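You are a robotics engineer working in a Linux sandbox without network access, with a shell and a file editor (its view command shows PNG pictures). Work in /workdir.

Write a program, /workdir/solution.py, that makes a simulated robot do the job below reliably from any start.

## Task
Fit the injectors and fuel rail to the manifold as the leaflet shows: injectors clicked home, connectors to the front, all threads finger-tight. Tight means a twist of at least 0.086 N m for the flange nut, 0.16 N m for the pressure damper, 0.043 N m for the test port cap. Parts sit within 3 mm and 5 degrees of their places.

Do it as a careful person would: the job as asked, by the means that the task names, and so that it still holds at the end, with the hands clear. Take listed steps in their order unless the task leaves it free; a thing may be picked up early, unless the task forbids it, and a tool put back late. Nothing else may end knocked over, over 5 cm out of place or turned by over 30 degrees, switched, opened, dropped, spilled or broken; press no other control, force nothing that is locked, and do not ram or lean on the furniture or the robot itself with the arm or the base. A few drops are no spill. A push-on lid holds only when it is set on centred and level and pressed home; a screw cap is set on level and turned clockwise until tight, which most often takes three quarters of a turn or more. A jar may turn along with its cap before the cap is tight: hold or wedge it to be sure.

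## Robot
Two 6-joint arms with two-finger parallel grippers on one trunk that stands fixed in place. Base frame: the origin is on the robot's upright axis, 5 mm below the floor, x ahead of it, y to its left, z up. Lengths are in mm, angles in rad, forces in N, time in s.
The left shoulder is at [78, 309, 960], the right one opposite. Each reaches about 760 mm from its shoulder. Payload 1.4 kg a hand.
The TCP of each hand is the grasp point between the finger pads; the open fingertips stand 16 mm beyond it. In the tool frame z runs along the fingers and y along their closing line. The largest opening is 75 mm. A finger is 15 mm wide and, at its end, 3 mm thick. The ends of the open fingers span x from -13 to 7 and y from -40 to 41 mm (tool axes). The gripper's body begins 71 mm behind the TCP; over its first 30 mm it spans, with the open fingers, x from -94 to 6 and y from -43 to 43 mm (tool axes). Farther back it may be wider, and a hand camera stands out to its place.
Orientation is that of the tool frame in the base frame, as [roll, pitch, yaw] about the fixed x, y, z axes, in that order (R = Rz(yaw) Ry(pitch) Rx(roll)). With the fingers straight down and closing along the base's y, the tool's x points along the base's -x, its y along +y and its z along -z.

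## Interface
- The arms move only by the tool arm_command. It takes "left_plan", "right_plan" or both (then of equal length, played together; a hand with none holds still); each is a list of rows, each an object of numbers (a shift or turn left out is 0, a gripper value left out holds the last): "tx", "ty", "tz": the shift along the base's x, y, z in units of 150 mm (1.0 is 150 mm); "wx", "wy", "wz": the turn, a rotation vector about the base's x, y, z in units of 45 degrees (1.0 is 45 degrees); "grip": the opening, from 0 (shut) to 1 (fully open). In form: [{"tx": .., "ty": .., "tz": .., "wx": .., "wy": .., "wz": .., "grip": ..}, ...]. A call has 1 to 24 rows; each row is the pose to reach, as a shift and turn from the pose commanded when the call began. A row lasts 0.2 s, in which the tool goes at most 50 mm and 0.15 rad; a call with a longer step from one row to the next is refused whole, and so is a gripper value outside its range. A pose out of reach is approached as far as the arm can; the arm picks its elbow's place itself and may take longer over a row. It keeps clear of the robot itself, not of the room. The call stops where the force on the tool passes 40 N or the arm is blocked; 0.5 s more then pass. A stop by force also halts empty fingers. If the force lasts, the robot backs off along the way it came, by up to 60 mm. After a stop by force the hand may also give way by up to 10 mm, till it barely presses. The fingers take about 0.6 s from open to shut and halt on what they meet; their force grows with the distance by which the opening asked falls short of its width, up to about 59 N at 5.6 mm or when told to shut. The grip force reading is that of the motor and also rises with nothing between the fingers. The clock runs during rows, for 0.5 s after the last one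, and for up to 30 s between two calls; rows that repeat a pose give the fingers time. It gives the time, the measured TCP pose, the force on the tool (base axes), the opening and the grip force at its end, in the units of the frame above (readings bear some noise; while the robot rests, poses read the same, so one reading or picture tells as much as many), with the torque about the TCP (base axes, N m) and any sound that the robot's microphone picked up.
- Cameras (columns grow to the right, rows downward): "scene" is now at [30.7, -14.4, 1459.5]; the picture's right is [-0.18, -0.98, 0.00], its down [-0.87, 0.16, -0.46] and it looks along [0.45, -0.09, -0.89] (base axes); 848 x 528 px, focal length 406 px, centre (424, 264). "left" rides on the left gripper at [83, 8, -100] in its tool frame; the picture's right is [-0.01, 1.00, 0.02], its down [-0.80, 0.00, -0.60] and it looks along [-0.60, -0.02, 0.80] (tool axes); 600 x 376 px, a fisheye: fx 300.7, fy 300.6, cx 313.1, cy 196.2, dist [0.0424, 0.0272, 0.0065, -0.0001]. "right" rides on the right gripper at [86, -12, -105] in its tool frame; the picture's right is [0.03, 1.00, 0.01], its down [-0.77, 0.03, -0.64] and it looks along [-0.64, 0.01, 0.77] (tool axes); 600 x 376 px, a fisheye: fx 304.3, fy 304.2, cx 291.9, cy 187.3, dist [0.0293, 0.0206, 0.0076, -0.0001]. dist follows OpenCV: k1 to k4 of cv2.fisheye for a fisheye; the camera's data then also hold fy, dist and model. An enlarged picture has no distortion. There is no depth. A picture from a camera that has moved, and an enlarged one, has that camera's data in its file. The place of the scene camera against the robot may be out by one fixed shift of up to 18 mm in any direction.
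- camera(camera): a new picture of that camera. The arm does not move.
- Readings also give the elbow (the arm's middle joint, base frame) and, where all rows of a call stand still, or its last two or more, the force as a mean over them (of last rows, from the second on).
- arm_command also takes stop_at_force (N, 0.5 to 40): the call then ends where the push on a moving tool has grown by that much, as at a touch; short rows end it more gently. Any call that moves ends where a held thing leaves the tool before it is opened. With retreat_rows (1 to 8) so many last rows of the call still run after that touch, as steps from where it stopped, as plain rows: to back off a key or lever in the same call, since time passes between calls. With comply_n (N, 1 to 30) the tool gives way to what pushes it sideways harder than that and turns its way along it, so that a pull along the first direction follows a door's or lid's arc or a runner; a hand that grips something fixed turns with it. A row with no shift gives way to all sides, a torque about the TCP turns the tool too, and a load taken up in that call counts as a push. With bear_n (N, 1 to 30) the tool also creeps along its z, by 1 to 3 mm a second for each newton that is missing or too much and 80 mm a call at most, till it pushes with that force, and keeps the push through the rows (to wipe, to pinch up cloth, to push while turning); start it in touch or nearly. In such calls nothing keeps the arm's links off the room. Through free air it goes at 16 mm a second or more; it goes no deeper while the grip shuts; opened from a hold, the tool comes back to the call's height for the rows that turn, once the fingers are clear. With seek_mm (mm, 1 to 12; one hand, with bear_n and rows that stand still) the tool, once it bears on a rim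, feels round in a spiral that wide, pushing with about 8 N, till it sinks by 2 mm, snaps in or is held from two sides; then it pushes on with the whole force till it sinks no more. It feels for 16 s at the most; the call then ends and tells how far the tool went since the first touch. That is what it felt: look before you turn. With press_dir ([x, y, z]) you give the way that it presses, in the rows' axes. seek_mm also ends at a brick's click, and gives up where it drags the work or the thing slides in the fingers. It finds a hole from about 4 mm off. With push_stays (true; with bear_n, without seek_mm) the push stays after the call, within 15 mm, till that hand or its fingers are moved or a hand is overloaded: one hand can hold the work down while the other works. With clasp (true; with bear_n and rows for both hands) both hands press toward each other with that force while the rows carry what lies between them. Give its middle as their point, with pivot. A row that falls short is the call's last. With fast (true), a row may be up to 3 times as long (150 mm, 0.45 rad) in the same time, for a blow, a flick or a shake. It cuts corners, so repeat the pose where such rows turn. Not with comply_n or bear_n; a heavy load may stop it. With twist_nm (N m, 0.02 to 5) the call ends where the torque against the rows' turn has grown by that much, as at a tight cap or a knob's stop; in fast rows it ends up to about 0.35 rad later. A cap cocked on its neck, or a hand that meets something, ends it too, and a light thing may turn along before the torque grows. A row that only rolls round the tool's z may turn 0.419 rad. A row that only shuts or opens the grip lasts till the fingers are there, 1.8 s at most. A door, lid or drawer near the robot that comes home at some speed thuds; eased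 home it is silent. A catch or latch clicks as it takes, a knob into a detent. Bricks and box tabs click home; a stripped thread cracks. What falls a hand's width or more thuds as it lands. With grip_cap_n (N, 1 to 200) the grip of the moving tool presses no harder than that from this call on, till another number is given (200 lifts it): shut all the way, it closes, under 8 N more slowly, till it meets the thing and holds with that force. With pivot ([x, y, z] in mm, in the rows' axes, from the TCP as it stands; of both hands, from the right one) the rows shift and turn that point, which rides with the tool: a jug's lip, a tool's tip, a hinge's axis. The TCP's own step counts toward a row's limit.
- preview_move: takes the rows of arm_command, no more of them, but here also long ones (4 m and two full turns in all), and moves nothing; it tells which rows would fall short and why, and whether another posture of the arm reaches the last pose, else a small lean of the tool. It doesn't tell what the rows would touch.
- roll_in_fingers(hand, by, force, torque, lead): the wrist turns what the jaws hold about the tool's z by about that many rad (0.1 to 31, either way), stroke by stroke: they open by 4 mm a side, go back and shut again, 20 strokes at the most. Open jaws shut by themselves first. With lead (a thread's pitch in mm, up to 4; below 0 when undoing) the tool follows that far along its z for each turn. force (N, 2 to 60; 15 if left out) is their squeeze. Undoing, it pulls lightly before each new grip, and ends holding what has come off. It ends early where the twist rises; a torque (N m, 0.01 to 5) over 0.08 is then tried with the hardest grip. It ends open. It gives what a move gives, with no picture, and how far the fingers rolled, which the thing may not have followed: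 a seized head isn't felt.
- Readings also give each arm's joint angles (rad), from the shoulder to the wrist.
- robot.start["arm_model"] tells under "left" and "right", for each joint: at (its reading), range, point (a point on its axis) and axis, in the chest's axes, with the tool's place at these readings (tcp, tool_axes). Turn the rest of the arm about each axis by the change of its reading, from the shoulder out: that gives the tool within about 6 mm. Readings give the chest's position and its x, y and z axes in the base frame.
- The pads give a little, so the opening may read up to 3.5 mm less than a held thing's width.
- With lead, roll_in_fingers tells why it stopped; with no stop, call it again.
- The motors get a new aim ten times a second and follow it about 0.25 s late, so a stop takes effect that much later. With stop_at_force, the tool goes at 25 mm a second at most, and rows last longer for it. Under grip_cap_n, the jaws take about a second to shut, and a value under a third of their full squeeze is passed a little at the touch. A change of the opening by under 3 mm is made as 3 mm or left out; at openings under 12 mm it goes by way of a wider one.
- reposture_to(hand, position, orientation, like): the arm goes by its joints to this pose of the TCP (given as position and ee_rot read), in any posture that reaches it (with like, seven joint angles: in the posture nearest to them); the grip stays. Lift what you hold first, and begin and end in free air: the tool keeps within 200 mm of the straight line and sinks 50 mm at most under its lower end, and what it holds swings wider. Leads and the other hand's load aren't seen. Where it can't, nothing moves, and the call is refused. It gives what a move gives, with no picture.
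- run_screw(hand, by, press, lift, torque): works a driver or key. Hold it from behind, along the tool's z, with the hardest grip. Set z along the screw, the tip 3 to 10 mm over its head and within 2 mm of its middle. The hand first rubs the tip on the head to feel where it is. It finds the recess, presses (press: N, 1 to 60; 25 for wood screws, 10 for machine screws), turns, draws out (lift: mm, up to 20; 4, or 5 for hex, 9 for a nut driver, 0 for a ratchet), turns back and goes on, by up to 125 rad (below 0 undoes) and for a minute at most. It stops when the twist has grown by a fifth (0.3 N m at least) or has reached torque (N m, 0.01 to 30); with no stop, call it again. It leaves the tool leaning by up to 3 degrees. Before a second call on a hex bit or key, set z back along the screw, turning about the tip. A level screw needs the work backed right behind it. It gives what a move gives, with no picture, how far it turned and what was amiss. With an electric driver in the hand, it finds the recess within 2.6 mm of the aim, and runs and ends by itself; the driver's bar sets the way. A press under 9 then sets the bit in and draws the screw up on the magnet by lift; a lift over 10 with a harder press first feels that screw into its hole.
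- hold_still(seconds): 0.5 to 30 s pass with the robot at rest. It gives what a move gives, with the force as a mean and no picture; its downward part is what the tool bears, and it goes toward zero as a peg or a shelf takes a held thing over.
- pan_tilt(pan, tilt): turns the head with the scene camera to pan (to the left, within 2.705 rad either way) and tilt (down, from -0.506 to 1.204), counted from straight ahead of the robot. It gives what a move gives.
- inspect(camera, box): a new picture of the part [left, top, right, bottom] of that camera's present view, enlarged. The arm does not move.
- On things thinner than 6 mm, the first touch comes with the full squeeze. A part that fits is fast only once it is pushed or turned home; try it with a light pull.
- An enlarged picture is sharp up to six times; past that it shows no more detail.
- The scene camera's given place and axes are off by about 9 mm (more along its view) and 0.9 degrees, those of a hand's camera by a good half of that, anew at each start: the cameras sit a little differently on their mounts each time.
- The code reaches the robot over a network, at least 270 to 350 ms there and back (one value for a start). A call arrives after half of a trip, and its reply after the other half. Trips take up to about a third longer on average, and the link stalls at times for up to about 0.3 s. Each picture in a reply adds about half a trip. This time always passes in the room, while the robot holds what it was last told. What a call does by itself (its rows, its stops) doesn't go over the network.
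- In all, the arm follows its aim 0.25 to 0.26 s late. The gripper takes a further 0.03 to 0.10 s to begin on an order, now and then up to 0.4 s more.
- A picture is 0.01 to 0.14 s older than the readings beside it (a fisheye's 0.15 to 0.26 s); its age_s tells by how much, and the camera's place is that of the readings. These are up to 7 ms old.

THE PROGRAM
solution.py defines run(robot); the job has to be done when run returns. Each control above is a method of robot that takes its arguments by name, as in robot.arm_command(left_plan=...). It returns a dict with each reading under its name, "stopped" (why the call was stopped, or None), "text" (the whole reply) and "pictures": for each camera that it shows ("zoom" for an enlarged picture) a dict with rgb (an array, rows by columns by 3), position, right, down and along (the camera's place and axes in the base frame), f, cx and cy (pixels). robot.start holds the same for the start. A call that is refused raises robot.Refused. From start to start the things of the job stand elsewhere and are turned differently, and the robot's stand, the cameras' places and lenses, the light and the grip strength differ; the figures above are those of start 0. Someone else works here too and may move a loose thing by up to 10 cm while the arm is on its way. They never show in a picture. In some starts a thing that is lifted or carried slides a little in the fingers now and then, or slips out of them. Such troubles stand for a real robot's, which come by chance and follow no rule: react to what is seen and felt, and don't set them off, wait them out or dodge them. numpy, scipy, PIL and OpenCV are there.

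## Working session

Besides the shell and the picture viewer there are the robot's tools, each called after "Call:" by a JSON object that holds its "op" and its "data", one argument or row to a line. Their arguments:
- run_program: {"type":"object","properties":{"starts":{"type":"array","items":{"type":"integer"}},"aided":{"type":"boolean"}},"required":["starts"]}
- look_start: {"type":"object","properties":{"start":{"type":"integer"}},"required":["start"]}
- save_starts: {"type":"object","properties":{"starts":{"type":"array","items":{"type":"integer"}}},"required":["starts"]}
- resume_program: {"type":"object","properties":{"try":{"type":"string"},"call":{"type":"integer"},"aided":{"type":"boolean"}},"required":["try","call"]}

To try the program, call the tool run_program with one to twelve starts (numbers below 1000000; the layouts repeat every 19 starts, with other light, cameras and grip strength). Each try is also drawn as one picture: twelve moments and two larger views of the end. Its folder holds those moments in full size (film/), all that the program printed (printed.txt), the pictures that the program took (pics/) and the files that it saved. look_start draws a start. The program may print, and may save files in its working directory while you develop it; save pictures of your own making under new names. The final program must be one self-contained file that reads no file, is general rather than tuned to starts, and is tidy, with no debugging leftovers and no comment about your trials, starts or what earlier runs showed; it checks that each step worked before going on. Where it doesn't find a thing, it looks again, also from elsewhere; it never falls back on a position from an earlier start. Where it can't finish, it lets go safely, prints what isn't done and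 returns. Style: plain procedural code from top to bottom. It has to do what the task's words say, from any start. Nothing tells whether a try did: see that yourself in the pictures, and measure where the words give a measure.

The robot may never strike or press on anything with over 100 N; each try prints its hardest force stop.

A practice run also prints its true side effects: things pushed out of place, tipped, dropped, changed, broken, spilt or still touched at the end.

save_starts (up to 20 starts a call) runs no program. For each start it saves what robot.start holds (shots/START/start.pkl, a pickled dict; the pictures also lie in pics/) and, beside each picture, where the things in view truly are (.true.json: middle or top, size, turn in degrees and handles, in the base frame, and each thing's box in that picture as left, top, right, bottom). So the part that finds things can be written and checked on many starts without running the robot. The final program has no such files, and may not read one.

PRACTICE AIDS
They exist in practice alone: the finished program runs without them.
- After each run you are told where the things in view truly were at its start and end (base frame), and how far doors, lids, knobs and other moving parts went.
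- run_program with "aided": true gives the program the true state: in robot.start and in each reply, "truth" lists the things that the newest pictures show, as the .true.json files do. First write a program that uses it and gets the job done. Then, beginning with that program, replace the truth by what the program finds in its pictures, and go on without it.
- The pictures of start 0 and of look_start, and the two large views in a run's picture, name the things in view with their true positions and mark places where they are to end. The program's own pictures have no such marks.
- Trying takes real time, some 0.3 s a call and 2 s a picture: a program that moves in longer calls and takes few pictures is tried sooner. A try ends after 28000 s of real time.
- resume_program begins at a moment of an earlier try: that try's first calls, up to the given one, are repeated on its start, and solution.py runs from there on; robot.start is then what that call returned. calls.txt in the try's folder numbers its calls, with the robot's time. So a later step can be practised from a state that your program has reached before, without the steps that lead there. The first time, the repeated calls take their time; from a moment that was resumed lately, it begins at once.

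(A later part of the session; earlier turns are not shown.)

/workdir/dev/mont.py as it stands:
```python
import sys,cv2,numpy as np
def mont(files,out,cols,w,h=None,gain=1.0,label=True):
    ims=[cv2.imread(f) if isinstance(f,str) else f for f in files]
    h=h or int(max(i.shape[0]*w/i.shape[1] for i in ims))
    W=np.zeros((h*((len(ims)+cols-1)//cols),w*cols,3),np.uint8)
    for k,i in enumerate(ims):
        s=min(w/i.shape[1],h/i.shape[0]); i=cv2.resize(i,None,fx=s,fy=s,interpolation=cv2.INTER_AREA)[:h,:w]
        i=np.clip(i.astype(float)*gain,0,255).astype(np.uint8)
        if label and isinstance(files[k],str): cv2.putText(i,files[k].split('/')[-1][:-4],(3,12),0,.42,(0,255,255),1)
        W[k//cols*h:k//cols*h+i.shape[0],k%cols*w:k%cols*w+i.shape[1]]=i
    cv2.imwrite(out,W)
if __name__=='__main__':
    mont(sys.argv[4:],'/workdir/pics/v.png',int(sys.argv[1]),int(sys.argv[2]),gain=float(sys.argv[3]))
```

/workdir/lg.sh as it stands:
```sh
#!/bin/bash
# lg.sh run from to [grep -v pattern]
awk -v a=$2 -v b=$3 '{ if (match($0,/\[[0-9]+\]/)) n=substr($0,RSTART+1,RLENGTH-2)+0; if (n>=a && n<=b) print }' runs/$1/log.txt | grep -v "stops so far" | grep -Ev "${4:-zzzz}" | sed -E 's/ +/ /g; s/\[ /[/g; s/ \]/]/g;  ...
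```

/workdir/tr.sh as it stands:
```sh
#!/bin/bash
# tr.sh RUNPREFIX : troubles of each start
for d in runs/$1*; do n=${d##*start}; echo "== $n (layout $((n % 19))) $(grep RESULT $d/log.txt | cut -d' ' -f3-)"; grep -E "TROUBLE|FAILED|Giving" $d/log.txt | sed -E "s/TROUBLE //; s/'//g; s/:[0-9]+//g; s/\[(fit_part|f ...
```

Call:
{"op": "run_program", "data": {
  "starts": [152,160,162,164,166,168,169,170,154,167,158,153],
  "aided": true
}}

```text
start 152: the program ran to its end; ended at 3716 s after 1294 calls; force stops 0; side effects: none; picture: runs/053_start152/film.png
truly, at the start (base frame, mm): injector seal middle [549.0, -347.0, 751.0], turned -7.0 degrees; injector seal middle [390.0, -427.0, 751.0], turned 133.0 degrees; injector seal middle [348.0, 160.0, 751.0], turned -17.0 degrees; injector seal middle [418.0, 372.0, 751.0], turned -152.0 degrees; fuel rail middle [432.0, -40.0, 774.0], turned -86.0 degrees; rail spacer middle [597.0, -385.0, 758.0], turned 137.0 degrees; orange injector middle [449.0, 209.0, 787.0], turned -156.0 degrees; orange injector middle [497.0, 212.0, 787.0], turned -168.0 degrees; orange injector middle [540.0, 214.0, 787.0], turned -150.0 degrees; orange injector middle [588.0, 218.0, 787.0], turned -164.0 degrees; flange nut middle [486.0, 303.0, 751.0], turned -73.0 degrees; flange nut middle [560.0, -289.0, 751.0], turned 144.0 degrees; pressure damper middle [678.0, -424.0, 764.0], turned -84.0 degrees; test port cap middle [569.0, 342.0, 753.0], turned 171.0 degrees
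truly, at the end (base frame, mm): injector seal middle [516.0, 4.0, 799.0], turned 31.0 degrees; injector seal middle [522.0, -84.0, 799.0], turned -177.0 degrees; injector seal middle [510.0, 91.0, 799.0], turned 34.0 degrees; injector seal middle [527.0, -172.0, 799.0], turned -153.0 degrees; fuel rail middle [432.0, -40.0, 774.0], turned -86.0 degrees; rail spacer middle [560.0, 280.0, 758.0], turned -50.0 degrees; rail spacer middle [597.0, -385.0, 758.0], turned 137.0 degrees; orange injector middle [502.0, 91.0, 822.0], turned -87.0 degrees; orange injector middle [513.0, -84.0, 822.0], turned -86.0 degrees; orange injector middle [629.0, 110.0, 758.0], turned -174.0 degrees; orange injector middle [507.0, 3.0, 822.0], turned -86.0 degrees; flange nut middle [486.0, 303.0, 751.0], turned -73.0 degrees; flange nut middle [560.0, -289.0, 751.0], turned 144.0 degrees; pressure damper middle [678.0, -424.0, 764.0], turned -84.0 degrees; test port cap middle [569.0, 342.0, 753.0], turned 171.0 degrees
[1294] RESULT home 7 real 3837 cpu 1519 robot 3715.0 troubles 9

start 160: the program ran to its end; ended at 2191 s after 1180 calls; force stops 0; side effects: none; picture: runs/053_start160/film.png
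truly, at the start (base frame, mm): injector seal middle [405.0, -382.0, 747.0], turned -121.0 degrees; injector seal middle [433.0, 222.0, 747.0], turned 111.0 degrees; injector seal middle [348.0, 357.0, 747.0], turned 163.0 degrees; injector seal middle [382.0, 296.0, 747.0], turned -119.0 degrees; fuel rail middle [405.0, -87.0, 769.0], turned -87.0 degrees; rail spacer middle [781.0, -357.0, 753.0], turned 79.0 degrees; rail spacer middle [462.0, -362.0, 753.0], turned -106.0 degrees; orange injector middle [389.0, 143.0, 751.0], turned 7.0 degrees; orange injector middle [472.0, 165.0, 783.0], turned -169.0 degrees; orange injector middle [515.0, 167.0, 783.0], turned -151.0 degrees; orange injector middle [563.0, 170.0, 783.0], turned -165.0 degrees; flange nut middle [348.0, 170.0, 746.0], turned -129.0 degrees; flange nut middle [664.0, -119.0, 746.0], turned -1.0 degrees; pressure damper middle [694.0, -275.0, 760.0], turned -163.0 degrees
truly, at the end (base frame, mm): injector seal middle [489.0, -44.0, 795.0], turned 19.0 degrees; injector seal middle [494.0, -132.0, 795.0], turned 52.0 degrees; injector seal middle [499.0, -219.0, 795.0], turned -97.0 degrees; injector seal middle [484.0, 44.0, 795.0], turned -112.0 degrees; fuel rail middle [510.0, -72.0, 864.0], turned -87.0 degrees; rail spacer middle [534.0, -173.0, 857.0], turned 89.0 degrees; orange injector middle [491.0, -220.0, 818.0], turned -86.0 degrees; orange injector middle [481.0, -44.0, 818.0], turned -87.0 degrees; orange injector middle [475.0, 43.0, 818.0], turned -85.0 degrees; orange injector middle [486.0, -132.0, 818.0], turned -86.0 degrees; flange nut middle [535.0, -173.0, 881.0], turned -129.0 degrees; flange nut middle [524.0, 2.0, 881.0], turned 66.0 degrees; pressure damper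 middle [499.0, -224.0, 898.0], turned -89.0 degrees; test port cap middle [484.0, 42.0, 887.0], turned 81.0 degrees
[1180] RESULT home 15 real 2176 cpu 213 robot 2190.1 troubles 1

start 162: the program ran to its end; ended at 1918 s after 1043 calls; force stops 0; side effects: none; picture: runs/053_start162/film.png
truly, at the start (base frame, mm): injector seal middle [348.0, 184.0, 746.0], turned 176.0 degrees; injector seal middle [536.0, -239.0, 746.0], turned -123.0 degrees; injector seal middle [641.0, -339.0, 746.0], turned -37.0 degrees; injector seal middle [357.0, 289.0, 746.0], turned -33.0 degrees; fuel rail middle [419.0, -32.0, 768.0], turned -86.0 degrees; rail spacer middle [474.0, -375.0, 752.0], turned -155.0 degrees; orange injector middle [435.0, 217.0, 782.0], turned -156.0 degrees; orange injector middle [482.0, 221.0, 782.0], turned -168.0 degrees; orange injector middle [526.0, 223.0, 782.0], turned -150.0 degrees; orange injector middle [573.0, 227.0, 782.0], turned -164.0 degrees; flange nut middle [632.0, 188.0, 745.0], turned 139.0 degrees; flange nut middle [419.0, -341.0, 745.0], turned -18.0 degrees; pressure damper middle [470.0, -290.0, 759.0], turned 1.0 degrees; test port cap middle [349.0, 382.0, 748.0], turned -111.0 degrees
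truly, at the end (base frame, mm): injector seal middle [496.0, 100.0, 794.0], turned 166.0 degrees; injector seal middle [509.0, -75.0, 794.0], turned 87.0 degrees; injector seal middle [515.0, -163.0, 794.0], turned -8.0 degrees; injector seal middle [503.0, 13.0, 794.0], turned 26.0 degrees; fuel rail middle [524.0, -15.0, 863.0], turned -86.0 degrees; rail spacer middle [549.0, -117.0, 856.0], turned -125.0 degrees; orange injector middle [500.0, -76.0, 817.0], turned -86.0 degrees; orange injector middle [488.0, 100.0, 817.0], turned -86.0 degrees; orange injector middle [494.0, 12.0, 817.0], turned -86.0 degrees; orange injector middle [507.0, -163.0, 817.0], turned -85.0 degrees; flange nut middle [537.0, 59.0, 880.0], turned -172.0 degrees; flange nut middle [550.0, -116.0, 880.0], turned 1.0 degrees; pressure damper middle [515.0, -167.0, 897.0], turned 74.0 degrees; test port cap middle [496.0, 98.0, 886.0], turned -11.0 degrees
[1043] RESULT home 15 real 1896 cpu 166 robot 1917.9 troubles 0

start 164: the program ran to its end; ended at 708 s after 353 calls; force stops 3, the hardest at 51 N; side effects: none; picture: runs/053_start164/film.png
truly, at the start (base frame, mm): injector seal middle [483.0, 380.0, 741.0], turned 178.0 degrees; injector seal middle [415.0, 367.0, 741.0], turned -6.0 degrees; injector seal middle [650.0, 465.0, 741.0], turned 132.0 degrees; injector seal middle [402.0, -267.0, 741.0], turned -73.0 degrees; fuel rail middle [429.0, 67.0, 763.0], turned -88.0 degrees; rail spacer middle [449.0, -183.0, 747.0], turned -21.0 degrees; rail spacer middle [557.0, -279.0, 747.0], turned 9.0 degrees; orange injector middle [453.0, 315.0, 777.0], turned -158.0 degrees; orange injector middle [500.0, 317.0, 777.0], turned -170.0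 degrees; orange injector middle [544.0, 318.0, 777.0], turned -152.0 degrees; orange injector middle [592.0, 321.0, 777.0], turned -166.0 degrees; flange nut middle [503.0, 482.0, 740.0], turned -72.0 degrees; flange nut middle [510.0, -300.0, 740.0], turned 160.0 degrees
truly, at the end (base frame, mm): injector seal middle [511.0, 196.0, 789.0], turned -101.0 degrees; injector seal middle [513.0, 108.0, 789.0], turned -46.0 degrees; injector seal middle [521.0, -68.0, 789.0], turned 83.0 degrees; injector seal middle [517.0, 21.0, 790.0], turned -93.0 degrees; fuel rail middle [429.0, 67.0, 763.0], turned -88.0 degrees; rail spacer middle [449.0, -183.0, 747.0], turned -21.0 degrees; rail spacer middle [557.0, -279.0, 747.0], turned 9.0 degrees; orange injector middle [453.0, 315.0, 777.0], turned -158.0 degrees; orange injector middle [500.0, 317.0, 777.0], turned -170.0 degrees; orange injector middle [544.0, 318.0, 777.0], turned -152.0 degrees; orange injector middle [592.0, 321.0, 777.0], turned -166.0 degrees; flange nut middle [503.0, 482.0, 740.0], turned -72.0 degrees; flange nut middle [510.0, -300.0, 740.0], turned 160.0 degrees; pressure damper middle [640.0, -35.0, 754.0], turned -89.0 degrees; test port cap middle [571.0, 387.0, 743.0], turned 82.0 degrees
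[353] RESULT home 4 real 748 cpu 119 robot 707.7 troubles 6

start 166: the program ran to its end; ended at 2148 s after 1067 calls; force stops 0; side effects: none; picture: runs/053_start166/film.png
truly, at the start (base frame, mm): injector seal middle [320.0, -305.0, 739.0], turned 44.0 degrees; injector seal middle [455.0, -442.0, 739.0], turned -2.0 degrees; injector seal middle [373.0, 361.0, 739.0], turned 126.0 degrees; injector seal middle [491.0, 215.0, 739.0], turned -168.0 degrees; fuel rail middle [386.0, -108.0, 762.0], turned -89.0 degrees; rail spacer middle [417.0, -504.0, 746.0], turned 65.0 degrees; orange injector middle [386.0, 113.0, 745.0], turned -67.0 degrees; orange injector middle [462.0, 141.0, 775.0], turned -171.0 degrees; orange injector middle [505.0, 141.0, 775.0], turned -153.0 degrees; orange injector middle [553.0, 143.0, 775.0], turned -167.0 degrees; flange nut middle [438.0, -342.0, 739.0], turned -38.0 degrees; flange nut middle [463.0, 370.0, 739.0], turned 4.0 degrees; pressure damper middle [549.0, -325.0, 752.0], turned 167.0 degrees; test port cap middle [376.0, 195.0, 742.0], turned 71.0 degrees
truly, at the end (base frame, mm): injector seal middle [473.0, -156.0, 788.0], turned 174.0 degrees; injector seal middle [471.0, -68.0, 788.0], turned 7.0 degrees; injector seal middle [470.0, 20.0, 788.0], turned 137.0 degrees; injector seal middle [475.0, -244.0, 787.0], turned -159.0 degrees; fuel rail middle [491.0, -96.0, 857.0], turned -89.0 degrees; rail spacer middle [512.0, -200.0, 850.0], turned 35.0 degrees; orange injector middle [467.0, -244.0, 811.0], turned -90.0 degrees; orange injector middle [463.0, -68.0, 811.0], turned -89.0 degrees; orange injector middle [461.0, 20.0, 811.0], turned -89.0 degrees; orange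 injector middle [465.0, -156.0, 811.0], turned -89.0 degrees; flange nut middle [508.0, -23.0, 874.0], turned 128.0 degrees; flange nut middle [512.0, -199.0, 874.0], turned -74.0 degrees; pressure damper middle [475.0, -248.0, 890.0], turned -89.0 degrees; test port cap middle [469.0, 18.0, 880.0], turned 51.0 degrees
[1067] RESULT home 15 real 2173 cpu 292 robot 2147.4 troubles 0

start 168: the program ran to its end; ended at 1836 s after 1026 calls; force stops 0; side effects: none; picture: runs/053_start168/film.png
truly, at the start (base frame, mm): injector seal middle [415.0, 316.0, 753.0], turned -52.0 degrees; injector seal middle [656.0, 145.0, 753.0], turned 106.0 degrees; injector seal middle [389.0, -374.0, 753.0], turned 1.0 degrees; fuel rail middle [399.0, 13.0, 776.0], turned -90.0 degrees; rail spacer middle [613.0, -396.0, 760.0], turned -62.0 degrees; rail spacer middle [329.0, 9.0, 760.0], turned 176.0 degrees; orange injector middle [431.0, 261.0, 789.0], turned -160.0 degrees; orange injector middle [479.0, 262.0, 789.0], turned -172.0 degrees; orange injector middle [522.0, 261.0, 789.0], turned -154.0 degrees; orange injector middle [570.0, 262.0, 789.0], turned -168.0 degrees; flange nut middle [326.0, -323.0, 752.0], turned 59.0 degrees; flange nut middle [615.0, 180.0, 752.0], turned -11.0 degrees; pressure damper middle [429.0, -289.0, 766.0], turned 28.0 degrees; test port cap middle [542.0, -258.0, 755.0], turned -27.0 degrees
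truly, at the end (base frame, mm): injector seal middle [485.0, 140.0, 801.0], turned -93.0 degrees; injector seal middle [486.0, -124.0, 801.0], turned 89.0 degrees; injector seal middle [486.0, -36.0, 801.0], turned -20.0 degrees; injector seal middle [485.0, 52.0, 801.0], turned 81.0 degrees; fuel rail middle [505.0, 24.0, 871.0], turned -90.0 degrees; orange injector middle [476.0, 140.0, 824.0], turned -90.0 degrees; orange injector middle [477.0, -36.0, 824.0], turned -88.0 degrees; orange injector middle [477.0, 52.0, 824.0], turned -88.0 degrees; orange injector middle [478.0, -124.0, 824.0], turned -88.0 degrees; flange nut middle [523.0, 97.0, 887.0], turned -157.0 degrees; flange nut middle [524.0, -79.0, 887.0], turned 118.0 degrees; pressure damper middle [486.0, -128.0, 904.0], turned 100.0 degrees; test port cap middle [485.0, 138.0, 893.0], turned 93.0 degrees
[1026] RESULT home 15 real 1834 cpu 145 robot 1835.2 troubles 0

start 169: the program ran to its end; ended at 444 s after 216 calls; force stops 0; side effects: none; picture: runs/053_start169/film.png
truly, at the start (base frame, mm): injector seal middle [703.0, -161.0, 750.0], turned 53.0 degrees; injector seal middle [120.0, -607.0, 750.0], turned -75.0 degrees; injector seal middle [272.0, -758.0, 750.0], turned -60.0 degrees; injector seal middle [431.0, -21.0, 750.0], turned 32.0 degrees; fuel rail middle [310.0, -279.0, 772.0], turned -129.0 degrees; rail spacer middle [280.0, -694.0, 756.0], turned 45.0 degrees; rail spacer middle [397.0, -525.0, 756.0], turned 51.0 degrees; orange injector middle [492.0, -108.0, 786.0], turned 161.0 degrees; orange injector middle [529.0, -138.0, 786.0], turned 149.0 degrees; orange injector middle [563.0, -166.0, 786.0], turned 167.0 degrees; orange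 injector middle [600.0, -195.0, 786.0], turned 153.0 degrees; flange nut middle [582.0, -303.0, 749.0], turned 27.0 degrees; flange nut middle [129.0, -542.0, 749.0], turned 112.0 degrees; pressure damper middle [169.0, -459.0, 763.0], turned 125.0 degrees; test port cap middle [559.0, -30.0, 752.0], turned 70.0 degrees
truly, at the end (base frame, mm): injector seal middle [291.0, -441.0, 798.0], turned 67.0 degrees; injector seal middle [457.0, -235.0, 798.0], turned -35.0 degrees; injector seal middle [346.0, -372.0, 798.0], turned -69.0 degrees; injector seal middle [402.0, -303.0, 798.0], turned 23.0 degrees; fuel rail middle [310.0, -279.0, 772.0], turned -129.0 degrees; rail spacer middle [280.0, -694.0, 756.0], turned 45.0 degrees; orange injector middle [492.0, -108.0, 786.0], turned 161.0 degrees; orange injector middle [529.0, -138.0, 786.0], turned 149.0 degrees; orange injector middle [563.0, -166.0, 786.0], turned 167.0 degrees; orange injector middle [600.0, -195.0, 786.0], turned 153.0 degrees; flange nut middle [582.0, -303.0, 749.0], turned 27.0 degrees; flange nut middle [129.0, -542.0, 749.0], turned 112.0 degrees; pressure damper middle [169.0, -459.0, 763.0], turned 125.0 degrees; test port cap middle [559.0, -30.0, 752.0], turned 70.0 degrees
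[216] RESULT home 4 real 487 cpu 64 robot 417.7 troubles 7

start 170: the program ran to its end; ended at 2360 s after 1263 calls; force stops 0; side effects: none; picture: runs/053_start170/film.png
truly, at the start (base frame, mm): injector seal middle [390.0, -327.0, 736.0], turned 155.0 degrees; injector seal middle [389.0, 183.0, 736.0], turned -23.0 degrees; injector seal middle [716.0, -499.0, 736.0], turned 113.0 degrees; injector seal middle [498.0, 179.0, 736.0], turned 81.0 degrees; fuel rail middle [441.0, -137.0, 759.0], turned -89.0 degrees; rail spacer middle [379.0, -185.0, 743.0], turned -95.0 degrees; rail spacer middle [430.0, -444.0, 743.0], turned -68.0 degrees; orange injector middle [426.0, 104.0, 742.0], turned -179.0 degrees; orange injector middle [518.0, 112.0, 772.0], turned -171.0 degrees; orange injector middle [562.0, 112.0, 772.0], turned -153.0 degrees; orange injector middle [610.0, 114.0, 772.0], turned -167.0 degrees; flange nut middle [484.0, 243.0, 736.0], turned 23.0 degrees; flange nut middle [697.0, 261.0, 736.0], turned -33.0 degrees; pressure damper middle [681.0, -170.0, 749.0], turned -99.0 degrees; test port cap middle [478.0, -400.0, 738.0], turned -95.0 degrees
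truly, at the end (base frame, mm): injector seal middle [526.0, -9.0, 784.0], turned 146.0 degrees; injector seal middle [527.0, -97.0, 784.0], turned -62.0 degrees; injector seal middle [530.0, -273.0, 784.0], turned 139.0 degrees; injector seal middle [528.0, -185.0, 784.0], turned -129.0 degrees; fuel rail middle [546.0, -125.0, 854.0], turned -89.0 degrees; rail spacer middle [567.0, -229.0, 847.0], turned -115.0 degrees; rail spacer middle [565.0, -52.0, 847.0], turned -18.0 degrees; orange injector middle [522.0, -273.0, 807.0], turned -89.0 degrees; orange injector middle [517.0, -9.0, 807.0], turned -89.0 degrees; orange injector middle [519.0, -97.0, 807.0], turned -89.0 degrees; orange injector middle [520.0, -185.0, 807.0], turned -87.0 degrees; flange nut middle [564.0, -52.0, 870.0], turned 66.0 degrees; flange nut middle [567.0, -228.0, 870.0], turned -72.0 degrees; pressure damper middle [530.0, -277.0, 887.0], turned -49.0 degrees; test port cap middle [525.0, -11.0, 876.0], turned -39.0 degrees
[1263] RESULT home 15 real 2321 cpu 208 robot 2359.1 troubles 4

start 154: the program ran to its end; ended at 2136 s after 1147 calls; force stops 0; side effects: none; picture: runs/053_start154/film.png
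truly, at the start (base frame, mm): injector seal middle [505.0, 194.0, 738.0], turned 0.0 degrees; injector seal middle [323.0, -443.0, 738.0], turned -85.0 degrees; injector seal middle [317.0, -249.0, 738.0], turned -5.0 degrees; injector seal middle [697.0, 116.0, 738.0], turned -57.0 degrees; fuel rail middle [397.0, -132.0, 760.0], turned -97.0 degrees; rail spacer middle [362.0, -502.0, 744.0], turned 119.0 degrees; rail spacer middle [492.0, -368.0, 744.0], turned 19.0 degrees; orange injector middle [406.0, 129.0, 741.0], turned -132.0 degrees; orange injector middle [507.0, 104.0, 774.0], turned -179.0 degrees; orange injector middle [550.0, 99.0, 774.0], turned -161.0 degrees; orange injector middle [598.0, 94.0, 774.0], turned -175.0 degrees; flange nut middle [543.0, 240.0, 737.0], turned 86.0 degrees; flange nut middle [494.0, -515.0, 737.0], turned 12.0 degrees; pressure damper middle [367.0, -366.0, 751.0], turned -75.0 degrees; test port cap middle [456.0, 207.0, 740.0], turned 55.0 degrees
truly, at the end (base frame, mm): injector seal middle [478.0, -191.0, 786.0], turned -30.0 degrees; injector seal middle [498.0, -16.0, 786.0], turned -116.0 degrees; injector seal middle [488.0, -104.0, 786.0], turned 38.0 degrees; injector seal middle [467.0, -279.0, 786.0], turned 144.0 degrees; fuel rail middle [504.0, -135.0, 855.0], turned -97.0 degrees; rail spacer middle [509.0, -240.0, 848.0], turned 159.0 degrees; rail spacer middle [530.0, -65.0, 848.0], turned 63.0 degrees; orange injector middle [459.0, -278.0, 809.0], turned -97.0 degrees; orange injector middle [490.0, -16.0, 809.0], turned -97.0 degrees; orange injector middle [480.0, -103.0, 809.0], turned -97.0 degrees; orange injector middle [469.0, -190.0, 809.0], turned -96.0 degrees; flange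 nut middle [531.0, -65.0, 872.0], turned 176.0 degrees; flange nut middle [529.0, -325.0, 745.0], turned 52.0 degrees; pressure damper middle [367.0, -366.0, 751.0], turned -75.0 degrees; test port cap middle [456.0, 207.0, 740.0], turned 55.0 degrees
[1147] RESULT home 12 real 2074 cpu 372 robot 2135.2 troubles 10

start 167: the program ran to its end; ended at 1831 s after 959 calls; force stops 0; side effects: none; picture: runs/053_start167/film.png
truly, at the start (base frame, mm): injector seal middle [357.0, 390.0, 744.0], turned -3.0 degrees; injector seal middle [446.0, -245.0, 744.0], turned -148.0 degrees; injector seal middle [591.0, 235.0, 744.0], turned -1.0 degrees; fuel rail middle [295.0, 5.0, 767.0], turned -92.0 degrees; rail spacer middle [512.0, -131.0, 751.0], turned 172.0 degrees; rail spacer middle [293.0, -226.0, 751.0], turned 136.0 degrees; orange injector middle [336.0, 252.0, 780.0], turned -162.0 degrees; orange injector middle [384.0, 251.0, 780.0], turned -174.0 degrees; orange injector middle [427.0, 249.0, 780.0], turned -156.0 degrees; orange injector middle [473.0, 310.0, 757.0], turned 1.0 degrees; flange nut middle [340.0, -334.0, 744.0], turned -50.0 degrees; pressure damper middle [309.0, -436.0, 757.0], turned 144.0 degrees; test port cap middle [412.0, -231.0, 747.0], turned 9.0 degrees; leaflet middle [700.0, -8.0, 871.0], turned -94.0 degrees; carb cleaner can middle [733.0, -596.0, 847.0], turned -137.0 degrees
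truly, at the end (base frame, mm): injector seal middle [385.0, 129.0, 792.0], turned -53.0 degrees; injector seal middle [382.0, 41.0, 792.0], turned -168.0 degrees; injector seal middle [380.0, -47.0, 792.0], turned -137.0 degrees; injector seal middle [378.0, -135.0, 793.0], turned -147.0 degrees; fuel rail middle [401.0, 12.0, 862.0], turned -92.0 degrees; orange injector middle [372.0, -46.0, 816.0], turned -93.0 degrees; orange injector middle [374.0, 41.0, 816.0], turned -91.0 degrees; orange injector middle [377.0, 129.0, 816.0], turned -91.0 degrees; orange injector middle [369.0, -134.0, 816.0], turned -91.0 degrees; flange nut middle [417.0, -92.0, 879.0], turned 96.0 degrees; flange nut middle [422.0, 84.0, 879.0], turned -143.0 degrees; pressure damper middle [377.0, -139.0, 895.0], turned -62.0 degrees; test port cap middle [385.0, 127.0, 885.0], turned 178.0 degrees
[959] RESULT home 15 real 1873 cpu 168 robot 1830.2 troubles 1

start 158: the program ran to its end; ended at 1813 s after 958 calls; force stops 0; side effects: none; picture: runs/053_start158/film.png
truly, at the start (base frame, mm): injector seal middle [301.0, -426.0, 744.0], turned -5.0 degrees; injector seal middle [328.0, -563.0, 744.0], turned -116.0 degrees; injector seal middle [376.0, -508.0, 744.0], turned -22.0 degrees; injector seal middle [439.0, 296.0, 744.0], turned 175.0 degrees; fuel rail middle [378.0, -165.0, 766.0], turned -94.0 degrees; rail spacer middle [504.0, -391.0, 750.0], turned 67.0 degrees; rail spacer middle [638.0, 38.0, 750.0], turned -120.0 degrees; orange injector middle [426.0, 80.0, 780.0], turned -164.0 degrees; orange injector middle [474.0, 77.0, 780.0], turned -176.0 degrees; orange injector middle [517.0, 74.0, 780.0], turned -158.0 degrees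; orange injector middle [565.0, 72.0, 780.0], turned -172.0 degrees; flange nut middle [308.0, -181.0, 743.0], turned 100.0 degrees; flange nut middle [700.0, -540.0, 743.0], turned -102.0 degrees; pressure damper middle [600.0, -272.0, 756.0], turned -59.0 degrees; test port cap middle [642.0, -258.0, 746.0], turned 147.0 degrees
truly, at the end (base frame, mm): injector seal middle [461.0, -220.0, 792.0], turned 94.0 degrees; injector seal middle [472.0, -44.0, 792.0], turned -46.0 degrees; injector seal middle [467.0, -132.0, 792.0], turned 38.0 degrees; injector seal middle [455.0, -308.0, 792.0], turned 13.0 degrees; fuel rail middle [484.0, -162.0, 861.0], turned -94.0 degrees; rail spacer middle [495.0, -266.0, 854.0], turned -120.0 degrees; orange injector middle [463.0, -44.0, 815.0], turned -92.0 degrees; orange injector middle [458.0, -132.0, 815.0], turned -92.0 degrees; orange injector middle [453.0, -219.0, 815.0], turned -92.0 degrees; orange injector middle [447.0, -307.0, 815.0], turned -91.0 degrees; flange nut middle [507.0, -90.0, 878.0], turned -115.0 degrees; flange nut middle [496.0, -266.0, 878.0], turned -21.0 degrees; pressure damper middle [455.0, -312.0, 895.0], turned 11.0 degrees; test port cap middle [472.0, -46.0, 884.0], turned -158.0 degrees
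[958] RESULT home 15 real 1783 cpu 141 robot 1812.6 troubles 1

start 153: the program ran to its end; ended at 1748 s after 900 calls; force stops 0; side effects: none; picture: runs/053_start153/film.png
truly, at the start (base frame, mm): injector seal middle [436.0, -148.0, 745.0], turned -172.0 degrees; injector seal middle [651.0, -125.0, 745.0], turned -173.0 degrees; injector seal middle [263.0, -486.0, 745.0], turned -64.0 degrees; injector seal middle [689.0, -4.0, 745.0], turned 76.0 degrees; fuel rail middle [386.0, -313.0, 767.0], turned -134.0 degrees; rail spacer middle [182.0, -569.0, 751.0], turned 84.0 degrees; rail spacer middle [340.0, -276.0, 751.0], turned -21.0 degrees; orange injector middle [582.0, -159.0, 781.0], turned 156.0 degrees; orange injector middle [617.0, -192.0, 781.0], turned 144.0 degrees; orange injector middle [647.0, -223.0, 781.0], turned 162.0 degrees; orange injector middle [682.0, -256.0, 781.0], turned 148.0 degrees; flange nut middle [509.0, -121.0, 744.0], turned -77.0 degrees; pressure damper middle [331.0, -582.0, 757.0], turned -37.0 degrees; test port cap middle [449.0, -541.0, 747.0], turned -110.0 degrees
truly, at the end (base frame, mm): injector seal middle [536.0, -282.0, 793.0], turned -13.0 degrees; injector seal middle [413.0, -409.0, 793.0], turned 127.0 degrees; injector seal middle [475.0, -345.0, 793.0], turned -55.0 degrees; injector seal middle [352.0, -472.0, 793.0], turned 87.0 degrees; fuel rail middle [468.0, -380.0, 862.0], turned -134.0 degrees; rail spacer middle [532.0, -340.0, 855.0], turned -126.0 degrees; rail spacer middle [410.0, -466.0, 855.0], turned 169.0 degrees; orange injector middle [530.0, -277.0, 816.0], turned -133.0 degrees; orange injector middle [407.0, -403.0, 816.0], turned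 -132.0 degrees; orange injector middle [468.0, -340.0, 816.0], turned -132.0 degrees; orange injector middle [346.0, -466.0, 816.0], turned -131.0 degrees; flange nut middle [533.0, -340.0, 879.0], turned -30.0 degrees; flange nut middle [410.0, -467.0, 879.0], turned -140.0 degrees; pressure damper middle [349.0, -474.0, 896.0], turned 66.0 degrees; test port cap middle [534.0, -284.0, 885.0], turned -101.0 degrees
[900] RESULT home 15 real 1755 cpu 139 robot 1747.1 troubles 1
```

```bash
cd /workdir && ./tr.sh 053; echo; ./lg.sh 053_start169 190 216 "Trouble:|held|hover|END" | head -14; echo;  ./lg.sh 053_start164 255 300 "Trouble:|held|hover|END" | head -30
```

```text
== 152 (layout 0) home 7 real 3837 cpu 1519 robot 3715.0 troubles 9
[240] the seal does not sit right [fit_part]
[300] the arm was stopped on its way [bring, nudge, find_again, look_closely, face, travel, swing_to]
[300] the injector is not between the fingers [check_grip, lose]
6 [813] no injector is to be found [fit_part]
Giving up: a step went wrong too often
== 153 (layout 1) home 15 real 1755 cpu 139 robot 1747.1 troubles 1
[829] the damper is no longer where it was [bring, look_again, lose]
== 154 (layout 2) home 12 real 2074 cpu 372 robot 2135.2 troubles 10
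[170] the seal does not sit right [fit_part]
[455] the spacer is no longer where it was [bring, look_again, lose]
[563] the arm was stopped on its way [bring, set_down, travel, swing_to]
[563] the nut is not between the fingers [check_grip, lose]
[845] the nut is no longer where it was [bring, look_again, lose]
4 [907] no nut is to be found [fit_part]
[1145] the nut is no longer where it was [bring, look_again, lose]
Giving up: a step went wrong too often
== 158 (layout 6) home 15 real 1783 cpu 141 robot 1812.6 troubles 1
[649] the fingers did not get a proper hold of the nut [bring, take_hold]
== 160 (layout 8) home 15 real 2176 cpu 213 robot 2190.1 troubles 1
[75] the seal is no longer where it was [bring, look_again, lose]
== 162 (layout 10) home 15 real 1896 cpu 166 robot 1917.9 troubles 0
== 164 (layout 12) home 4 real 748 cpu 119 robot 707.7 troubles 6
[268] the fingers did not get a proper hold of the damper [bring, take_hold]
[290] the hand was stopped short of the damper [bring, take_hold]
[308] the fingers did not get a proper hold of the damper [bring, take_hold]
3 [320] the hand was stopped short of the damper [bring, take_hold]
Giving up: a step went wrong too often
== 166 (layout 14) home 15 real 2173 cpu 292 robot 2147.4 troubles 0
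== 167 (layout 15) home 15 real 1873 cpu 168 robot 1830.2 troubles 1
[324] the injector is not between the fingers [bring, set_down, lift, check_grip, lose]
== 168 (layout 16) home 15 real 1834 cpu 145 robot 1835.2 troubles 0
== 169 (layout 17) home 4 real 487 cpu 64 robot 417.7 troubles 7
[193] the seal does not sit right [fit_part]
6 [215] no free way for the arm [bring, look_again, travel, swing_to, route]
Giving up: a step went wrong too often
== 170 (layout 18) home 15 real 2321 cpu 208 robot 2359.1 troubles 4
2 [191] the seal does not sit right [fit_part]
[283] the seal does not go into its place [bring, set_down]
[368] the seal does not sit right [fit_part]

 [193] locate seal o34 q=0.6 n=351 [-0.0 -0.4 1.4 5.7 1.5 0.] [-0.0 -132.4 48.8]
[193] CHECK seal [-0.0 -132.4 48.8] tilt [1.5 -5.7] yaw 9.7 TRUE [0.5 -132.6] foot 48 yaw 105
[193] TROUBLE the seal does not sit right ['fit_part:1948']
[193] PLAN seal [-0.0 -132.4 48.8] -> [0. -132. 47.4] right cost 0.3 width 33 tilts 2 8 az -70 -70 final real 400
 [196] locate seal o35 q=0.6 n=533 [0.3 0.9 0.9 0.3 0.2 0.0] [0.2 -131.4 49.8]
 [200] locate seal o36 q=0.6 n=507 [-0.1 0.5 -0.1 0.1 0.1 0.0] [0.0 -130.8 49.7]
[201] shut pad [0.7 -132.9 58.9] F [-0.1 -0.2 0.2] w 16.3 g 49.5
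[203] bear 5 {} pad [0.4 -132.1 58.0] F [-1.5 -1.6 6.1] w 16.3 g 50.1 part [0.0 -131.0 48.6] axis [0.1 -0.6]
[204] text: the right tool went since the first touch: [0.1, -0.2, -0.7]
[204] bear 6 {'seek_mm': 3} pad [0.3 -132.5 57.4] F [0.8 1.9 7.8] w 16.3 g 49.7 part [-0.1 -131.4 48.0] axis [0.5 -1.1]
 [208] locate seal o37 q=0.6 n=457 [0.1 0.3 0.0 0.6 0.3 0.] [0.1 -131.6 48.1]
[208] CHECK seal [0.1 -131.6 48.1] tilt [0.3 -0.6] yaw 10.2 TRUE [0.5 -132.6] foot 48 yaw 106
[208] CHECKPOINT 04 real 432
[215] PLAN damper [-81.8 -221.9 -0.2] -> [4.9 -239.9 0.] right cost 14.3 width 45 tilts 26 26 az -23 -83 SHIFT real 448

 [257] locate damper o41 q=0.7 n=560 [0.5 -0.4 0.1 -0.0 -0.0 -0.1] [129.8 -122.9 -2.7]
[266] shut pad [138.0 -120.9 36.2] F [0.2 0.2 -0.9] w 0.0 g 16.6
[268] TROUBLE the fingers did not get a proper hold of the damper ['fetch_early:1960', 'bring:1901', 'take_hold:1678']
[268] PLAN damper [129.8 -122.9 -2.7] -> [59.8 -239.9 0.0] right cost 16.0 width 45 tilts 41 41 az 7 -23 SHIFT real 548
 [272] locate damper o42 q=0.6 n=356 [-8.2 16.0 0.5 -0.0 -0.0 9.9] [121.6 -106.8 -2.2]
[272] PLAN damper [121.6 -106.8 -2.2] -> [59.8 -240.0 0.0] right cost 37.8 width 45 tilts 44 44 az 24 24 SHIFT real 561
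 [275] locate damper o43 q=0.6 n=488 [-0.1 -0.1 0.3 0.0 -0.0 3.6] [121.4 -107.0 -1.8]
[275] PLAN damper [121.4 -107.0 -1.8] -> [59.9 -239.9 0.0] right cost 36.8 width 45 tilts 49 49 az 35 -15 SHIFT real 578
 [278] locate damper o44 q=0.7 n=566 [-0.6 -0.0 -1.3 -0.0 0.1 6.6] [120.8 -107.0 -3.2]
[278] PLAN damper [120.8 -107.0 -3.2] -> [59.9 -239.8 0.0] right cost 39.1 width 45 tilts 44 44 az 28 -42 SHIFT real 593
 [281] locate damper o45 q=0.7 n=604 [0.0 -0.7 -0.3 -0.1 0.0 0.5] [120.8 -107.7 -3.6]
[288] glide force [7.8 2.4 6.6] short [-5.0 -2.8 -3.2 -0.6 0.9 -0.0] q [0.3 1.3 0.5 0.5 1.1 0.0]
[289] glide force [13.9 6.2 -0.9] short [-3.2 0.5 5.0 0.2 1.6 -0.4] q [0.2 1.2 0.6 0.5 1.1 -0.0]
[290] TROUBLE the hand was stopped short of the damper ['fetch_early:1960', 'bring:1901', 'take_hold:1671']
[290] PLAN damper [120.8 -107.7 -3.6] -> [59.8 -239.9 0.1] right cost 41.4 width 45 tilts 45 45 az 20 -10 SHIFT real 615
 [294] locate damper o46 q=0.7 n=589 [0.0 0.3 0.5 -0.0 -0.0 -0.3] [120.8 -107.4 -3.1]
```

```bash
cd /workdir && ./lg.sh 053_start164 245 257 "Trouble:|held|hover|END" | head; echo; ./lg.sh 053_start152 262 345 "Trouble:|END|hover" | cut -c1-130| head -30; echo; ./lg.sh 053_start154 555 600 "Trouble:|END|hover|held" | cut -c1-130 | head -12;  ./lg.sh 053_start154 838 1150 "Trouble:|END|hover|held|learn" | cut -c1-130 | head -16; python dev/mont.py 3 560 1.3 runs/053_start164/o041* runs/053_start164/s_end.jpg runs/053_start152/s_end.jpg runs/053_start154/s_end.jpg runs/053_start169/s_end.jpg
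```

```text
 [247] identify cap o39 score=0.6 q=0.6 share=0.5 [67.2 321.0 0.2] axis [0. -0. 1.]
[249] PLAN damper [128.0 -123.5 -0.7] -> [59.9 -240. 0.0] right cost 15.2 width 45 tilts 39 39 az 5 5 SHIFT real 513
 [254] locate damper o40 q=0.7 n=608 [1.3 0.9 -2.1 -0.0 0.2 -2.6] [129.3 -122.5 -2.9]
[254] PLAN damper [129.3 -122.5 -2.9] -> [59.8 -239.9 0.0] right cost 14.8 width 45 tilts 41 41 az 6 -34 SHIFT real 526
 [257] locate damper o41 q=0.7 n=560 [0.5 -0.4 0.1 -0.0 -0.0 -0.1] [129.8 -122.9 -2.7]

 [262] locate seal o53 q=0.6 n=478 [0.2 0.0 1.1 0.2 0.5 -0.] [0.2 -131.9 48.5]
[262] CHECK seal [0.2 -131.9 48.5] tilt [0.5 -0.2] yaw -0.3 TRUE [-1.0 -133.1] foot 48 yaw -157
[262] CHECKPOINT 04 real 655
[265] PLAN injector [41.1 244.3 1.7] -> [124.5 35.9 10.5] left cost 9.7 width 27 tilts 53 52 az -3 -20 NUDGE real 703
 [269] locate injector o54 q=0.5 n=467 [1.7 -0.0 3.0 -1.3 1.0 1.0] [42.8 244.3 4.8]
[275] shut pad [44.4 243.1 66.5] F [0.4 0.1 0.1] w 12.2 g 59.0
 [279] held injector o55 q=0.51/0.5 n=405 [0.4 0.6 -2.1 2.7 1.1 2.5] w 12.2 
 [283] held injector o56 q=0.47/0.4 n=368 [-0.1 0.1 -0.4 -0.5 0.6 -0.2] w 12.2 
[286] nudged pad [144.5 56.4 72.5] F [-2.4 1.5 -1.1] w 12.2 g 59.0 part [143.5 57.7 11.7] axis [-0.1 -0.1]
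 [290] identify spacer o57 score=0.6 q=0.7 share=1.0 [151.4 70.8 -0.2] axis [0. 0. 1.]
 [293] held injector o58 q=0.49/0.5 n=455 [-0.4 -0.2 0.5 0.1 -0.8 -0.1] w 12.2 
 [296] held injector o59 q=0.49/0.4 n=416 [-0.7 -0.2 0.0 0.0 -0.4 -0.1] w 12.2 
[298] nudged pad [159.8 75.3 71.0] F [5.8 -3.0 -1.5] w 12.2 g 59.1 part [159.0 76.9 10.3] axis [-0.3 -0.0]
[300] stopped: stopped in row 12 (left hand): the held thing left the tool
[300] text: heard: thud
[300] TROUBLE the arm was stopped on its way ['fetch_early:1960', 'bring:1903', 'nudge:1872', 'find_again:1819', 'look_closely:127
[300] TROUBLE the injector is not between the fingers ['check_grip:1605', 'lose:1578']
 [307] identify spacer o60 score=0.7 q=0.7 share=1.0 [170.0 87.8 0.3] axis [0. 0. 1.]
[307] PLAN spacer [170.0 87.8 0.3] -> [59.9 319.9 0.0] left cost 6.6 width 25.8 tilts 51 51 az -38 -8 SHIFT real 793
 [310] locate spacer o61 q=0.7 n=318 [-0.5 -0.3 0.0 -0.1 -0.0 0.] [169.5 87.4 0.4]
 [316] locate spacer o62 q=0.0 n=140 [2.1 3.6 -0.0 0.0 -0.1 0.] [171.6 91.0 0.4]
[317] shut pad [173.2 83.1 22.3] F [2.5 -0.9 1.9] w 17.9 g 23.8
[322] bear 3 {} pad [71.1 318.0 22.4] F [-3.2 -0.6 6.2] w 17.9 g 22.7 part [66.3 319.8 0.4] axis [-1.5 0.4]
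[323] bear 1 {} pad [71.3 317.7 22.6] F [-2.7 0.6 4.6] w 17.9 g 22.9 part [66.5 319.4 0.6] axis [-1.5 0.5]
 [329] identify spacer o63 score=0.5 q=0.6 share=1.0 [61.0 316.8 0.6] axis [0. 0. 1.]

 [557] locate nut o99 q=0.5 n=418 [0.6 1.5 -0.5 -0.0 0.0 -0.1] [53.3 -361.8 0.3]
[561] shut pad [53.2 -360.9 8.8] F [0.2 -0.7 -0.8] w 12.2 g 36.7
[563] TROUBLE the arm was stopped on its way ['fit_part:1942', 'bring:1905', 'set_down:1783', 'travel:872', 'swing_to:855']
[563] TROUBLE the nut is not between the fingers ['check_grip:1605', 'lose:1578']
 [573] identify nut o100 score=0.4 q=0.5 share=1.0 [65.9 -171.5 18.8] axis [-0.0 -0.0 -1.]
 [595] identify nut o101 score=0.3 q=0.3 share=0.8 [237.4 -164.1 6.3] axis [-0.3 0.6 0.7]
[838] finish pad [39.4 89.1 145.2] F [-3.1 -3.6 -1.7] w 13.0 g 42.9
[840] CHECKPOINT 12 real 1577
[842] PLAN nut [13.8 391.4 0.0] -> [-150. 120. 0.] left cost 2.2 width 27 tilts 8 8 az 3 -60 RELAY real 1584
 [845] locate nut o127 q=0.0 n=502 [-2.1 0.2 -0.1 0.0 -0.0 3.7] [11.6 391.6 -0.0]
[845] TROUBLE the nut is no longer where it was ['fit_part:1942', 'bring:1899', 'look_again:1595', 'lose:1578']
[907] TROUBLE no nut is to be found ['fit_part:1941']
 [930] identify nut o128 score=0.5 q=0.5 share=0.6 [253.6 -63.5 14.5] axis [-0.5 0.0 -0.8]
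[974] TROUBLE no nut is to be found ['fit_part:1941']
 [995] identify nut o129 score=0.3 q=0.4 share=0.7 [268.0 141.3 12.7] axis [-0.6 0.0 -0.7]
 [998] identify nut o130 score=0.4 q=0.4 share=1.0 [254.6 145.8 8.6] axis [0.4 -0.0 0.9]
[1047] TROUBLE no nut is to be found ['fit_part:1941']
 [1062] identify nut o131 score=0.4 q=0.5 share=0.9 [-76.7 261.9 5.3] axis [-0.0 -0.5 0.8]
 [1071] identify nut o132 score=0.6 q=0.6 share=0.1 [70.6 217.3 5.5] axis [-0.9 0.0 0.3]
 [1087] identify nut o133 score=0.5 q=0.5 share=0.2 [288.9 258.2 11.6] axis [0.4 0.8 -0.2]
 [1099] identify nut o134 score=0.5 q=0.5 share=1.0 [-79.3 264.4 4.4] axis [-0.0 -0.4 0.8]
 [1106] identify nut o135 score=0.4 q=0.4 share=1.0 [117.6 234. 13.5] axis [-0.2 -0.5 -0.8]
```

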